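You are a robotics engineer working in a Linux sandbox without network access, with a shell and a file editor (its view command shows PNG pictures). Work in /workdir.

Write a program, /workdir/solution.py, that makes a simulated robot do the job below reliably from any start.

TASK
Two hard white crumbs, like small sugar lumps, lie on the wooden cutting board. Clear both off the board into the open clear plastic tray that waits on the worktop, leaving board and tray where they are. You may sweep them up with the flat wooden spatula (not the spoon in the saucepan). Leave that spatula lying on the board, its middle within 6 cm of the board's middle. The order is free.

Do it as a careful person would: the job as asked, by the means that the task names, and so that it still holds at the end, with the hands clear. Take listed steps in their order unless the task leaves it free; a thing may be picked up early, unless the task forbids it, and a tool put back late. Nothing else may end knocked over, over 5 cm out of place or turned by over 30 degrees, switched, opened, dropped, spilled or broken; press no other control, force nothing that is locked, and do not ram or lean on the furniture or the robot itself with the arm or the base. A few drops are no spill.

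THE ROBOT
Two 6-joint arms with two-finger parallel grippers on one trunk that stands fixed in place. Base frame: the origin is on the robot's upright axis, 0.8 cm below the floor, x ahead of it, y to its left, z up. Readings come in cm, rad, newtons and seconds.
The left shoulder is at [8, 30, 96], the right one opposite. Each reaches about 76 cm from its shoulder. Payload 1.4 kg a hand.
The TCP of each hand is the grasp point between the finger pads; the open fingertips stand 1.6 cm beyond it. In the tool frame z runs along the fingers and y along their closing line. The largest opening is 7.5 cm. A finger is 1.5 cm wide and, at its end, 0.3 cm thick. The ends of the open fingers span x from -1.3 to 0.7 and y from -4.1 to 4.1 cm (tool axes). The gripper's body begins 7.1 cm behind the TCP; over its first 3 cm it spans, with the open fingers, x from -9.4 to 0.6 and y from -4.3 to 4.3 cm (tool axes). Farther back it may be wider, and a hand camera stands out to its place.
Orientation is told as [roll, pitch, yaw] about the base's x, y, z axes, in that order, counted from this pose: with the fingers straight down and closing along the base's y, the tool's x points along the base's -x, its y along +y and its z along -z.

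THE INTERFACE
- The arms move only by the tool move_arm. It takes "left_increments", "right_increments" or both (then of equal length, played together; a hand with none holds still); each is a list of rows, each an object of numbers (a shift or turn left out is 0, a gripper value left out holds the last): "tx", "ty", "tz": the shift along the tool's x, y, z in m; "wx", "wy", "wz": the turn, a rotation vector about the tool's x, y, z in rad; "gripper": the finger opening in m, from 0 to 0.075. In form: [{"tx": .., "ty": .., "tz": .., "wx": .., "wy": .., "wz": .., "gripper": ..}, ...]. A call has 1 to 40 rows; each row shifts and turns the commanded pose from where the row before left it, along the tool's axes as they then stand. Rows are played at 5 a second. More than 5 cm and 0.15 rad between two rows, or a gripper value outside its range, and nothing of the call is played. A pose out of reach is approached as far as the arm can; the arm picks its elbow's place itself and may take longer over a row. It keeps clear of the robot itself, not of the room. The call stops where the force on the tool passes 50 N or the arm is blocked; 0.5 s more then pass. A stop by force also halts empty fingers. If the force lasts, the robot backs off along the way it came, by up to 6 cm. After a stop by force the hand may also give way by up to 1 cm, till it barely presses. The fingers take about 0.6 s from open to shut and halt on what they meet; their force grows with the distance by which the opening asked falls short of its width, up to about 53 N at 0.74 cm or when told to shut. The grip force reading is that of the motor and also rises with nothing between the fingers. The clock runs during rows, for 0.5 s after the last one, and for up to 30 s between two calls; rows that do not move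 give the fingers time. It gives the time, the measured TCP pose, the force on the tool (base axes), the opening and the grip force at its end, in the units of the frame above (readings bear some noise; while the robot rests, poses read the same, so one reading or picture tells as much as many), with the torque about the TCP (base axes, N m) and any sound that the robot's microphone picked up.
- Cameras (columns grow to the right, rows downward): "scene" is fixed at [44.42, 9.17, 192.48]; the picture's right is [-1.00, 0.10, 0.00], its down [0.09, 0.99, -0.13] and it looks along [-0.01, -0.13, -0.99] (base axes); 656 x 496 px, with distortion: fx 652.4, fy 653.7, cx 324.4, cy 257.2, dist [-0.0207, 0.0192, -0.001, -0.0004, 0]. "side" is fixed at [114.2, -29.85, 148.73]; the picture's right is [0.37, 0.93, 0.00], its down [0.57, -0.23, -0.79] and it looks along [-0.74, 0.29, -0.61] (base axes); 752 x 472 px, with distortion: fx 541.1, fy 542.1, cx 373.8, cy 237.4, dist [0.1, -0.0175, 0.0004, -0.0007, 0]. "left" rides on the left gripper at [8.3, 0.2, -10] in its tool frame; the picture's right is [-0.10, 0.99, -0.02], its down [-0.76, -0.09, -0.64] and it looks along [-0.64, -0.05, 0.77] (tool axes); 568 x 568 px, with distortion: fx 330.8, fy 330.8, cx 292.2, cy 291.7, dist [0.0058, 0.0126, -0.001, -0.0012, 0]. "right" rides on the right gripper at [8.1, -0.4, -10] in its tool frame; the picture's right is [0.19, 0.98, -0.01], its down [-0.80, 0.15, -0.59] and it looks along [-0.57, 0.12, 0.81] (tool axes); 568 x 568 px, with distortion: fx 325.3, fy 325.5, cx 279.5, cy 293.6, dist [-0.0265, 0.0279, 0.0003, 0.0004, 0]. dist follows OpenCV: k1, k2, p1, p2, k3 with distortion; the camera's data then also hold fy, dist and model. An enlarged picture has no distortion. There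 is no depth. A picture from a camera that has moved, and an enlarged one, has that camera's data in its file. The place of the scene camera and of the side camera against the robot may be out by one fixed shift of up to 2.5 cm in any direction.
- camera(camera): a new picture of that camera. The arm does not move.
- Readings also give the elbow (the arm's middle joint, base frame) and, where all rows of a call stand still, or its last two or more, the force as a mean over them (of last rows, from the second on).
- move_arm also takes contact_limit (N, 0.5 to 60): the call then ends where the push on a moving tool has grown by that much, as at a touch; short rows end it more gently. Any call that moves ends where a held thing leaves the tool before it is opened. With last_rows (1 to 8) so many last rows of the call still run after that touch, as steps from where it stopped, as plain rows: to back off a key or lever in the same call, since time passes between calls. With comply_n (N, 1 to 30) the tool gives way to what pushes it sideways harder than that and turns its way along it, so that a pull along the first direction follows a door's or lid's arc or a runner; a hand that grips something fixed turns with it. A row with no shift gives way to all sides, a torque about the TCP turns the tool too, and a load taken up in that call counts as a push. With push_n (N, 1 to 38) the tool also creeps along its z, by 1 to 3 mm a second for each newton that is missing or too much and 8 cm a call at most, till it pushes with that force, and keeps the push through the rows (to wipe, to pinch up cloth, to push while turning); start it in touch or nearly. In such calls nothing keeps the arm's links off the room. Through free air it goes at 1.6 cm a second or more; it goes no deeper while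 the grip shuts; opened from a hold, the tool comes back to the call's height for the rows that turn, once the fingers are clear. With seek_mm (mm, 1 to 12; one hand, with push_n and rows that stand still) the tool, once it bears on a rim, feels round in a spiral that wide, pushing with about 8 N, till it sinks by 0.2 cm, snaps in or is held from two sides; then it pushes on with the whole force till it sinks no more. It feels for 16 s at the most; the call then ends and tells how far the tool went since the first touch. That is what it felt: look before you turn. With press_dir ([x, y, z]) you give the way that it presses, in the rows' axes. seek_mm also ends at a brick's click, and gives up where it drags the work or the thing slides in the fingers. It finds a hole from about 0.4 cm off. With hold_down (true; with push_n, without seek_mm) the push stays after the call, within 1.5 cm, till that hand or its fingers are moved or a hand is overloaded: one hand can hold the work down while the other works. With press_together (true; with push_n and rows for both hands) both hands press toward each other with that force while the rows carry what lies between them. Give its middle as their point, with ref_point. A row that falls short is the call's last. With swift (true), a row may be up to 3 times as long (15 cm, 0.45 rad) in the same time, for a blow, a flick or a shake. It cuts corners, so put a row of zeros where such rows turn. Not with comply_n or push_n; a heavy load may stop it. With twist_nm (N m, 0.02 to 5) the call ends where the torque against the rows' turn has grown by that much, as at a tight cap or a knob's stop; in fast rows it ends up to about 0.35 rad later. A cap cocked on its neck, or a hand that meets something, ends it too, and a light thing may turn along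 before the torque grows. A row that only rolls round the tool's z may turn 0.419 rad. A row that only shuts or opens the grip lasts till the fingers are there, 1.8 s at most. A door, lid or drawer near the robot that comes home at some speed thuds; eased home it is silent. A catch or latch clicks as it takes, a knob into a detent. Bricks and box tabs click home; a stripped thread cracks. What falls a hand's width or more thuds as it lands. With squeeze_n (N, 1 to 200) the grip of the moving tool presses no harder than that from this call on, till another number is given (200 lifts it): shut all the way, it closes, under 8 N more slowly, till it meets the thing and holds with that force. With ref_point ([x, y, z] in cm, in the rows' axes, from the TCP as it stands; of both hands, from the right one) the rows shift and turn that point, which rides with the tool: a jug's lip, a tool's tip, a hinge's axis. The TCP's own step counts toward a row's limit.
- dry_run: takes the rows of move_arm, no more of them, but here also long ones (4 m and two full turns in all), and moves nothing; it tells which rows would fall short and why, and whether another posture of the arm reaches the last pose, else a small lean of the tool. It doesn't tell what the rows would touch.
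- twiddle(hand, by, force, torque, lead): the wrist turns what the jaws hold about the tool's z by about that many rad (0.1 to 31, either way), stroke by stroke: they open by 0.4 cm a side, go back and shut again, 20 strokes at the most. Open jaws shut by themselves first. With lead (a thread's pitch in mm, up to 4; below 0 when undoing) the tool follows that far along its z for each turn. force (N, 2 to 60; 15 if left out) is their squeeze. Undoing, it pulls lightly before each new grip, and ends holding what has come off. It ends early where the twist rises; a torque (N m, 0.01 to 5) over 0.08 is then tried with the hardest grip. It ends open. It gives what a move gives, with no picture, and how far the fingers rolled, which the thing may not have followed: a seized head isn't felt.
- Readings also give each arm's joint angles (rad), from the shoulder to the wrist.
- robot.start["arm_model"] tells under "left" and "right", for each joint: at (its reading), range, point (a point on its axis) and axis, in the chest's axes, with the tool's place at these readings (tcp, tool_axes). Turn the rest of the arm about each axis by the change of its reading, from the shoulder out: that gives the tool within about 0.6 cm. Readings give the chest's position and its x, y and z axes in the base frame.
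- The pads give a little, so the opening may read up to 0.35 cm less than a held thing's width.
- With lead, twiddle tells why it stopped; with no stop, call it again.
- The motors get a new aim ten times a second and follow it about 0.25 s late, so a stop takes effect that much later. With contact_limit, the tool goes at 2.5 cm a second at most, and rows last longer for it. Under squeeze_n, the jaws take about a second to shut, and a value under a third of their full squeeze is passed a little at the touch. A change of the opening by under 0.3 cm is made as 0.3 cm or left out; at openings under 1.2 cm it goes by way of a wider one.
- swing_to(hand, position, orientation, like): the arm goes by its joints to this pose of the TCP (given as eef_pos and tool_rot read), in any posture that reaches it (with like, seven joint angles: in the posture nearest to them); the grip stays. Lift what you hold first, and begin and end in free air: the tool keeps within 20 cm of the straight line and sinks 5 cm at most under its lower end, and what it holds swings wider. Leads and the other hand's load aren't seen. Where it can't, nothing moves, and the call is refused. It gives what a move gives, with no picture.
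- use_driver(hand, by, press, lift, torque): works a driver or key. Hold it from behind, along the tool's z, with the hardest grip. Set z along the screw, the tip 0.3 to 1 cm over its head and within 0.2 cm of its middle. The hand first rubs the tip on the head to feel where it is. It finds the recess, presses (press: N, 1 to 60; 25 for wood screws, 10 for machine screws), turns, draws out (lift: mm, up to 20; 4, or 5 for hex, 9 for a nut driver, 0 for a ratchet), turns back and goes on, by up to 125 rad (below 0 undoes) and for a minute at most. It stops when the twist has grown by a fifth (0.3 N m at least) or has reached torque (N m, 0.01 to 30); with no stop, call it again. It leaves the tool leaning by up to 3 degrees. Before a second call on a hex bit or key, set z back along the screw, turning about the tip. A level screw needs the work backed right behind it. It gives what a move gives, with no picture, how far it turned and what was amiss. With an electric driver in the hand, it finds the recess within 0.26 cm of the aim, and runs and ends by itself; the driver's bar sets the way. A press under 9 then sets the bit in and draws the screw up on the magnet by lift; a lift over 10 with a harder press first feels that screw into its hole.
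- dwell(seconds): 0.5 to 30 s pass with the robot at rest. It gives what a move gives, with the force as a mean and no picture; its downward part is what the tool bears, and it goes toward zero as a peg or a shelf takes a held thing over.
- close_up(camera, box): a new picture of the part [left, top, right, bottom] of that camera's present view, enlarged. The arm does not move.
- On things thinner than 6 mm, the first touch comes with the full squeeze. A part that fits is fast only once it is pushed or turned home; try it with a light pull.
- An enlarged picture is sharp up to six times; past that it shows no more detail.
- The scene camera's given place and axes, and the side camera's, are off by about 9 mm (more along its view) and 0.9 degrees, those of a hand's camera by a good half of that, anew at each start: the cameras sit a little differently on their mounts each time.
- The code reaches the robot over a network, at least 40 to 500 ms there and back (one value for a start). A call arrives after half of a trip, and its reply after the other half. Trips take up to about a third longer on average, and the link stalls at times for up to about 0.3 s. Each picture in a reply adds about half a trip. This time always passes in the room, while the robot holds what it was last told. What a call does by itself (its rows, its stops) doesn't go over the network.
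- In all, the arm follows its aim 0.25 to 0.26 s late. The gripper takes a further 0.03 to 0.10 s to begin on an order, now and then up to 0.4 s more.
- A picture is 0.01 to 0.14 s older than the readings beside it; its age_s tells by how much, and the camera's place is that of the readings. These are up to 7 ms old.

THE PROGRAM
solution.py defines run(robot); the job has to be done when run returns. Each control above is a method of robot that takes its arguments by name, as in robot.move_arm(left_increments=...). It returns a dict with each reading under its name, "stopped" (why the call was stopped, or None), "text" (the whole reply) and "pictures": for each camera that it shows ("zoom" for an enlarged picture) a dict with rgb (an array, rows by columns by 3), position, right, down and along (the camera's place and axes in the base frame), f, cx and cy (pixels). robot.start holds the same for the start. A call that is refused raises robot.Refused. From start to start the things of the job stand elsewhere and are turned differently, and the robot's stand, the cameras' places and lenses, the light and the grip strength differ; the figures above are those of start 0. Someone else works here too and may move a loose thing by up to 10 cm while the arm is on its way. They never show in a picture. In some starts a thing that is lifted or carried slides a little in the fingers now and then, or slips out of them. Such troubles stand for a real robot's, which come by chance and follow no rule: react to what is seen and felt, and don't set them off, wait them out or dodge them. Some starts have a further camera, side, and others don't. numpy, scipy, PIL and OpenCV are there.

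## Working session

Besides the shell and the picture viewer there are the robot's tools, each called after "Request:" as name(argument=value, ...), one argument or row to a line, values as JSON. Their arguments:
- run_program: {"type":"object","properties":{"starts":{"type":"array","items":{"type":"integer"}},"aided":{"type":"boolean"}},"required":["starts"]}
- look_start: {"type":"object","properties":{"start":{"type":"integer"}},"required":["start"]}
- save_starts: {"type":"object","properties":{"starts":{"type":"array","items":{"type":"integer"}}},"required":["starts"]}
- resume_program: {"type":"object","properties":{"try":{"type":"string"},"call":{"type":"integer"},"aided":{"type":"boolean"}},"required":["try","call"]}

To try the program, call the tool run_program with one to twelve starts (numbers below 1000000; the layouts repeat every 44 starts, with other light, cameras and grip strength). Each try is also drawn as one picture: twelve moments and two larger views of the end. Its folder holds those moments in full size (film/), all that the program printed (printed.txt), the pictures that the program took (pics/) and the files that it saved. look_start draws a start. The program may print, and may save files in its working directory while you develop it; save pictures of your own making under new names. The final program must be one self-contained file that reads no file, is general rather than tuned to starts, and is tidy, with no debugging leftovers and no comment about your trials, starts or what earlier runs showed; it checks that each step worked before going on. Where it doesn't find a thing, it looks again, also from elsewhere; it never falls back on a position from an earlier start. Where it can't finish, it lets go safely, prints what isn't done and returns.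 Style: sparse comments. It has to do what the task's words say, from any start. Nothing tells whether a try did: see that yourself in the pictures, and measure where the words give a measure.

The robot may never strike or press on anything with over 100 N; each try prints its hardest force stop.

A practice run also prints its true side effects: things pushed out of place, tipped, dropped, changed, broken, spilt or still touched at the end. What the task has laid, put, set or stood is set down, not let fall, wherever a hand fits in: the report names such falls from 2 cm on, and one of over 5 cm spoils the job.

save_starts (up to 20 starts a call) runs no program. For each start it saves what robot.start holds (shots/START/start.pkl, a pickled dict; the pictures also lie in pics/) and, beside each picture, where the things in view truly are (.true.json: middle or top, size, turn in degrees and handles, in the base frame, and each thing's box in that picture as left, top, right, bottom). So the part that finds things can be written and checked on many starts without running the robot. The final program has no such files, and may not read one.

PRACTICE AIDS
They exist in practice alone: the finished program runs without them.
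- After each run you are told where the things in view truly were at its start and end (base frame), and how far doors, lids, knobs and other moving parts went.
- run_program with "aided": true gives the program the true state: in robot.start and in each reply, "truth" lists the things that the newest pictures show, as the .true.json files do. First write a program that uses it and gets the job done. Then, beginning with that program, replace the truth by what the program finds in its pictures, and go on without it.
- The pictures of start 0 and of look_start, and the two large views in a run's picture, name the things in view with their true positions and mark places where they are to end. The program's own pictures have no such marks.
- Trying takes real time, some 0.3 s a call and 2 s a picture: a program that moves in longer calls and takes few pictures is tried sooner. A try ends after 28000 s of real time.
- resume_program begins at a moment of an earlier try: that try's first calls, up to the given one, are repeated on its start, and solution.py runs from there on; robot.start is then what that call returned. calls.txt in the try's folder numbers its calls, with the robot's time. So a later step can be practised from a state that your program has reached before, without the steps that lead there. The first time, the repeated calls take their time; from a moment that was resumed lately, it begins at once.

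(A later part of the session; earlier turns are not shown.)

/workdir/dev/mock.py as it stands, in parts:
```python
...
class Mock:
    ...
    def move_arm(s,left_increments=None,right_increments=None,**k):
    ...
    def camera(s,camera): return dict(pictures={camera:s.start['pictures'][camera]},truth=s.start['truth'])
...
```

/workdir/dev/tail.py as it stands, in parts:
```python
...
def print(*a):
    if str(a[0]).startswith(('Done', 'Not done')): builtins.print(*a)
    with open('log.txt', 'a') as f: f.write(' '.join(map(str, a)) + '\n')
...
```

Request:
resume_program(
  try="024_start13235",
  call=71,
  aided=true,
)

```text
start 13235: the program ran to its end; ended at 212 s after 13 calls; force stops 0; side effects: sugar cube is still touched; picture: runs/026_start13235/film.png
truly, at the start (base frame, cm): sugar cube middle [72.4, 4.9, 99.9], turned -90.0 degrees; food box middle [79.2, 20.2, 100.1], turned -79.0 degrees; sugar cube middle [61.7, 4.8, 99.9], turned -90.0 degrees; wooden spatula middle [45.3, 7.1, 97.5], turned 72.0 degrees; board top [67.1, -6.9, 99.2], turned -90.0 degrees; front right ring knob middle [53.6, 30.5, 98.8], turned to 0.0 degrees (shut 0.0, open 160.0); small burner cap middle [53.2, 45.7, 99.4], turned -87.0 degrees; small burner crown middle [53.2, 45.7, 98.5], turned -87.0 degrees; front left ring knob middle [59.9, 30.8, 98.8], turned to 0.0 degrees (shut 0.0, open 160.0); utensil drawer middle [56.7, 28.9, 82.5], slid to 0.0 (shut 0.0, open 40.6); back left ring knob middle [66.0, 31.1, 98.8], turned to 0.0 degrees (shut 0.0, open 160.0); narrow pan support middle [65.5, 47.5, 99.4], turned -87.0 degrees; back right ring knob middle [71.9, 31.4, 98.8], turned to 0.0 degrees (shut 0.0, open 160.0); wooden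 spoon middle [51.7, 65.9, 111.0], turned 54.0 degrees
truly, at the end (base frame, cm): sugar cube middle [72.4, 4.9, 99.9], turned -90.0 degrees; food box middle [79.2, 20.2, 100.1], turned -79.0 degrees; sugar cube middle [76.9, 22.6, 104.9], turned -85.0 degrees; wooden spatula middle [45.3, 7.1, 97.5], turned 72.0 degrees; board top [67.1, -6.9, 99.2], turned -90.0 degrees; back right ring knob middle [71.9, 31.4, 98.8], turned to 0.0 degrees (shut 0.0, open 160.0); back left ring knob middle [66.0, 31.1, 98.8], turned to 0.0 degrees (shut 0.0, open 160.0); front left ring knob middle [59.9, 30.8, 98.8], turned to 0.0 degrees (shut 0.0, open 160.0); front right ring knob middle [53.6, 30.5, 98.8], turned to 0.0 degrees (shut 0.0, open 160.0); back right burner cap middle [80.8, 47.4, 99.4], turned -89.0 degrees; back right burner crown middle [80.8, 47.4, 98.5], turned -87.0 degrees; lighter button middle [101.0, 25.6, 99.4], slid to -0.0 (shut 0.0, open 0.4); green gas lighter middle [99.8, 19.3, 98.0], turned -101.0 degrees; narrow pan support middle [65.5, 47.5, 99.4], turned -87.0 degrees; small burner cap middle [53.2, 45.7, 99.4], turned -87.0 degrees; small burner crown middle [53.2, 45.7, 98.5], turned -87.0 degrees
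truly, parts that move: front right ring knob turns from 0 (shut) to 160 (open) degrees: 0 at the start, 0 to 0 on the way, 0 at the end; front left ring knob turns from 0 (shut) to 160 (open) degrees: 0 at the start, 0 to 0 on the way, 0 at the end; utensil drawer slides from 0 (shut) to 406 (open) mm: 0 at the start, 0 to 0 on the way, 0 at the end; back left ring knob turns from 0 (shut) to 160 (open) degrees: 0 at the start, 0 to 0 on the way, 0 at the end; back right ring knob turns from 0 (shut) to 160 (open) degrees: 0 at the start, 0 to 0 on the way, 0 at the end; lighter button slides from 0 (shut) to 4 (open) mm: -0 at the start, -0 to -0 on the way, -0 at the end
start 198.4 [75.86, 23.79, 106.61] gap 1.71 F 16.0 [[72.4, 4.9, 99.9], [76.8, 23.7, 104.5]]
pic None None gap None F None [[72.4, 4.9, 99.9], [76.8, 23.7, 104.5]]
open+1.0 200.0 [75.84, 23.79, 106.64] gap 2.7 F 0.1 [[72.4, 4.9, 99.9], [76.8, 23.2, 104.7]]
pic None None gap None F None [[72.4, 4.9, 99.9], [76.8, 23.2, 104.7]]
open+1.0 201.5 [75.84, 23.79, 106.64] gap 2.7 F 0.1 [[72.4, 4.9, 99.9], [76.8, 23.2, 104.7]]
pic None None gap None F None [[72.4, 4.9, 99.9], [76.8, 23.2, 104.7]]
open+1.6 202.9 [75.86, 23.8, 106.65] gap 3.3 F 0.1 [[72.4, 4.9, 99.9], [76.9, 23.0, 104.8]]
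pic None None gap None F None [[72.4, 4.9, 99.9], [76.9, 23.0, 104.8]]
open+2.4 204.6 [75.85, 23.81, 106.64] gap 4.08 F 0.1 [[72.4, 4.9, 99.9], [76.9, 22.6, 104.9]]
pic None None gap None F None [[72.4, 4.9, 99.9], [76.9, 22.6, 104.9]]
pic None None gap None F None [[72.4, 4.9, 99.9], [76.9, 22.6, 104.9]]
pic None None gap None F None [[72.4, 4.9, 99.9], [76.9, 22.6, 104.9]]
```

```bash
cd /workdir; cat > solution.py <<'E'
def run(robot):
    def where():
        t = robot.camera(camera='left')['truth']
        t = t['things'] if isinstance(t, dict) else t
        return [x['centre'] for x in t if x['name'] == 'sugar cube'][-1]
    gap = robot.start['left_finger_gap']
    for k in range(10):
        robot.move_arm(left_increments=[{'gripper': (gap + 1) / 100}] * 4)
        p = where(); print(k, 'open', p, end=' ')
        if p[2] < 101: break
        r = robot.move_arm(left_increments=[{'gripper': 0}] * 7, squeeze_n=4)
        print('shut', r['left_finger_gap'], r['left_gripper_force'], where())
E
```

```text
(no output)
```

Request:
resume_program(
  try="024_start13235",
  call=71,
  aided=true,
)

```text
start 13235: the program ran to its end; ended at 242 s after 40 calls; force stops 0; side effects: sugar cube is still touched; picture: runs/027_start13235/film.png
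truly, at the start (base frame, cm): sugar cube middle [72.4, 4.9, 99.9], turned -90.0 degrees; food box middle [79.2, 20.2, 100.1], turned -79.0 degrees; sugar cube middle [61.7, 4.8, 99.9], turned -90.0 degrees; wooden spatula middle [45.3, 7.1, 97.5], turned 72.0 degrees; board top [67.1, -6.9, 99.2], turned -90.0 degrees; front right ring knob middle [53.6, 30.5, 98.8], turned to 0.0 degrees (shut 0.0, open 160.0); small burner cap middle [53.2, 45.7, 99.4], turned -87.0 degrees; small burner crown middle [53.2, 45.7, 98.5], turned -87.0 degrees; front left ring knob middle [59.9, 30.8, 98.8], turned to 0.0 degrees (shut 0.0, open 160.0); utensil drawer middle [56.7, 28.9, 82.5], slid to 0.0 (shut 0.0, open 40.6); back left ring knob middle [66.0, 31.1, 98.8], turned to 0.0 degrees (shut 0.0, open 160.0); narrow pan support middle [65.5, 47.5, 99.4], turned -87.0 degrees; back right ring knob middle [71.9, 31.4, 98.8], turned to 0.0 degrees (shut 0.0, open 160.0); wooden spoon middle [51.7, 65.9, 111.0], turned 54.0 degrees
truly, at the end (base frame, cm): sugar cube middle [72.4, 4.9, 99.9], turned -90.0 degrees; food box middle [79.2, 20.2, 100.1], turned -79.0 degrees; sugar cube middle [76.8, 23.7, 104.7], turned -86.0 degrees; wooden spatula middle [45.3, 7.1, 97.5], turned 72.0 degrees; board top [67.1, -6.9, 99.2], turned -90.0 degrees; back right ring knob middle [71.9, 31.4, 98.8], turned to 0.0 degrees (shut 0.0, open 160.0); back left ring knob middle [66.0, 31.1, 98.8], turned to 0.0 degrees (shut 0.0, open 160.0); front left ring knob middle [59.9, 30.8, 98.8], turned to 0.0 degrees (shut 0.0, open 160.0); front right ring knob middle [53.6, 30.5, 98.8], turned to 0.0 degrees (shut 0.0, open 160.0); back right burner cap middle [80.8, 47.4, 99.4], turned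 -89.0 degrees; back right burner crown middle [80.8, 47.4, 98.5], turned -87.0 degrees; lighter button middle [101.0, 25.6, 99.4], slid to -0.0 (shut 0.0, open 0.4); green gas lighter middle [99.8, 19.3, 98.0], turned -101.0 degrees; narrow pan support middle [65.5, 47.5, 99.4], turned -87.0 degrees; small burner cap middle [53.2, 45.7, 99.4], turned -87.0 degrees; small burner crown middle [53.2, 45.7, 98.5], turned -87.0 degrees
truly, parts that move: front right ring knob turns from 0 (shut) to 160 (open) degrees: 0 at the start, 0 to 0 on the way, 0 at the end; front left ring knob turns from 0 (shut) to 160 (open) degrees: 0 at the start, 0 to 0 on the way, 0 at the end; utensil drawer slides from 0 (shut) to 406 (open) mm: 0 at the start, 0 to 0 on the way, 0 at the end; back left ring knob turns from 0 (shut) to 160 (open) degrees: 0 at the start, 0 to 0 on the way, 0 at the end; back right ring knob turns from 0 (shut) to 160 (open) degrees: 0 at the start, 0 to 0 on the way, 0 at the end; lighter button slides from 0 (shut) to 4 (open) mm: -0 at the start, -0 to -0 on the way, -0 at the end
0 open [76.8, 23.2, 104.7] shut 1.71 6.1 [76.8, 23.7, 104.7]
1 open [76.9, 23.3, 104.8] shut 1.71 6.8 [76.8, 23.7, 104.7]
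2 open [76.9, 23.3, 104.8] shut 1.71 6.5 [76.8, 23.7, 104.7]
3 open [76.9, 23.3, 104.8] shut 1.71 6.7 [76.8, 23.7, 104.7]
4 open [76.9, 23.3, 104.8] shut 1.71 6.4 [76.8, 23.7, 104.7]
5 open [76.9, 23.3, 104.8] shut 1.71 6.9 [76.8, 23.7, 104.7]
6 open [76.9, 23.3, 104.8] shut 1.71 6.4 [76.8, 23.7, 104.7]
7 open [76.9, 23.3, 104.8] shut 1.71 6.3 [76.8, 23.7, 104.7]
8 open [76.9, 23.3, 104.8] shut 1.71 6.6 [76.8, 23.7, 104.7]
9 open [76.9, 23.3, 104.8] shut 1.71 6.3 [76.8, 23.7, 104.7]
```

```bash
cd /workdir; cp solution.py dev/probe.py; cp dev/final_44.py solution.py; python3 - <<'E'
import cv2,glob
f=sorted(glob.glob('runs/026_start13235/pics/*left.png'))[-1]
cv2.imwrite('dev/stuck.png',cv2.resize(cv2.imread(f)[210:340,230:390],None,fx=3,fy=3,interpolation=cv2.INTER_CUBIC))
E
```

```text
(no output)
```

View /workdir/dev/stuck.png

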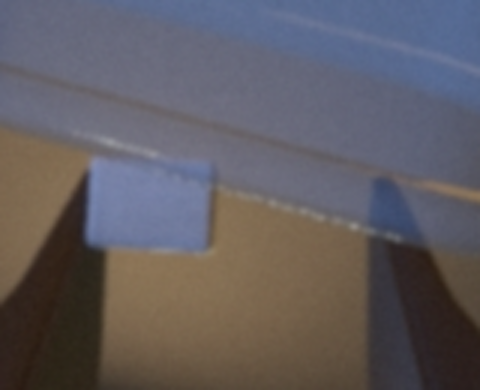

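```bash
cd /workdir; cat > solution.py <<'E'
import numpy as np
from scipy.spatial.transform import Rotation as Ro
def run(robot):
    def where():
        t = robot.camera(camera='left')['truth']
        t = t['things'] if isinstance(t, dict) else t
        return [x['centre'] for x in t if x['name'] == 'sugar cube'][-1]
    gap = robot.start['left_finger_gap']
    up = (Ro.from_euler('xyz', robot.start['left_tool_rot']).as_matrix() @ np.diag([-1, 1, -1]))[2]
    row = lambda d: dict(zip(('tx', 'ty', 'tz'), (up * d / 100).tolist()))
    O = [{'gripper': (gap + 1) / 100}] * 4
    steps = [('open', O, {}),
             ('shake1', [row(1.2), row(-1.2)] * 3, {'swift': True}),
             ('shake3', [row(1), row(3), row(0), row(-3), row(0), row(3), row(0), row(-3)], {'swift': True})]
    steps += [('hard', [{'gripper': 0}] * 6 + O, {'squeeze_n': 200})] * 3
    for tag, rows, o in steps:
        robot.move_arm(left_increments=rows, **o)
        p = where(); print(tag, p)
        if p[2] < 101: break
E
```

```text
(no output)
```

Request:
resume_program(
  try="024_start13235",
  call=71,
  aided=true,
)

```text
start 13235: the program ran to its end; ended at 213 s after 12 calls; force stops 0; side effects: sugar cube is still touched; picture: runs/028_start13235/film.png
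truly, at the start (base frame, cm): sugar cube middle [72.4, 4.9, 99.9], turned -90.0 degrees; food box middle [79.2, 20.2, 100.1], turned -79.0 degrees; sugar cube middle [61.7, 4.8, 99.9], turned -90.0 degrees; wooden spatula middle [45.3, 7.1, 97.5], turned 72.0 degrees; board top [67.1, -6.9, 99.2], turned -90.0 degrees; front right ring knob middle [53.6, 30.5, 98.8], turned to 0.0 degrees (shut 0.0, open 160.0); small burner cap middle [53.2, 45.7, 99.4], turned -87.0 degrees; small burner crown middle [53.2, 45.7, 98.5], turned -87.0 degrees; front left ring knob middle [59.9, 30.8, 98.8], turned to 0.0 degrees (shut 0.0, open 160.0); utensil drawer middle [56.7, 28.9, 82.5], slid to 0.0 (shut 0.0, open 40.6); back left ring knob middle [66.0, 31.1, 98.8], turned to 0.0 degrees (shut 0.0, open 160.0); narrow pan support middle [65.5, 47.5, 99.4], turned -87.0 degrees; back right ring knob middle [71.9, 31.4, 98.8], turned to 0.0 degrees (shut 0.0, open 160.0); wooden spoon middle [51.7, 65.9, 111.0], turned 54.0 degrees
truly, at the end (base frame, cm): sugar cube middle [72.4, 4.9, 99.9], turned -90.0 degrees; food box middle [79.2, 20.2, 100.1], turned -79.0 degrees; sugar cube middle [76.9, 23.7, 105.5], turned -85.0 degrees; wooden spatula middle [45.3, 7.1, 97.5], turned 72.0 degrees; board top [67.1, -6.9, 99.2], turned -90.0 degrees; back right ring knob middle [71.9, 31.4, 98.8], turned to 0.0 degrees (shut 0.0, open 160.0); back left ring knob middle [66.0, 31.1, 98.8], turned to 0.0 degrees (shut 0.0, open 160.0); front left ring knob middle [59.9, 30.8, 98.8], turned to 0.0 degrees (shut 0.0, open 160.0); back right burner cap middle [80.8, 47.4, 99.4], turned -89.0 degrees; front right ring knob middle [53.6, 30.5, 98.8], turned to 0.0 degrees (shut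 0.0, open 160.0); back right burner crown middle [80.8, 47.4, 98.5], turned -87.0 degrees; lighter button middle [101.0, 25.6, 99.4], slid to -0.0 (shut 0.0, open 0.4); green gas lighter middle [99.8, 19.3, 98.0], turned -101.0 degrees; narrow pan support middle [65.5, 47.5, 99.4], turned -87.0 degrees; small burner cap middle [53.2, 45.7, 99.4], turned -87.0 degrees; small burner crown middle [53.2, 45.7, 98.5], turned -87.0 degrees
truly, parts that move: front right ring knob turns from 0 (shut) to 160 (open) degrees: 0 at the start, 0 to 0 on the way, 0 at the end; front left ring knob turns from 0 (shut) to 160 (open) degrees: 0 at the start, 0 to 0 on the way, 0 at the end; utensil drawer slides from 0 (shut) to 406 (open) mm: 0 at the start, 0 to 0 on the way, 0 at the end; back left ring knob turns from 0 (shut) to 160 (open) degrees: 0 at the start, 0 to 0 on the way, 0 at the end; back right ring knob turns from 0 (shut) to 160 (open) degrees: 0 at the start, 0 to 0 on the way, 0 at the end; lighter button slides from 0 (shut) to 4 (open) mm: -0 at the start, -0 to -0 on the way, -0 at the end
open [76.8, 23.2, 104.7]
shake1 [76.8, 23.3, 104.9]
shake3 [77.1, 23.7, 105.0]
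hard [76.9, 23.7, 105.5]
hard [76.9, 23.7, 105.5]
hard [76.9, 23.7, 105.5]
```

```bash
cd /workdir; cp solution.py dev/probe.py; cp dev/final_44.py solution.py; cmp solution.py runs/024_start48443/solution.py && echo restored
```

```text
restored
```

```bash
cd /workdir; for d in runs/02[1-4]_*; do cmp -s solution.py $d/solution.py && tail -n1 $d/printed.txt; done | sort | uniq -c; cat runs/02[1-4]_*/printed.txt | grep Setback | sort | uniq -c; echo "tries with a slip: $(grep -l 'lost its hold' runs/02[1-4]_*/printed.txt | wc -l)"; grep -c "truth\|open(" solution.py; tail -n 7 solution.py
```

```text
     44 Done.
      1 Setback: the board was not found.
      3 Setback: the fingers did not come free.
      2 Setback: the left hand has lost its hold.
      4 Setback: the right hand has lost its hold.
     11 Setback: the spatula does not show at its place.
tries with a slip: 5
0

def run(robot):
    job = Job(robot)
    persist(job.cycle, MAX_CYCLES)
    persist(job.withdraw, MAX_REPEATS)
    undone = job.left_to_do()
    print("Not done: " + "; ".join(undone) + "." if undone else "Done.")
```

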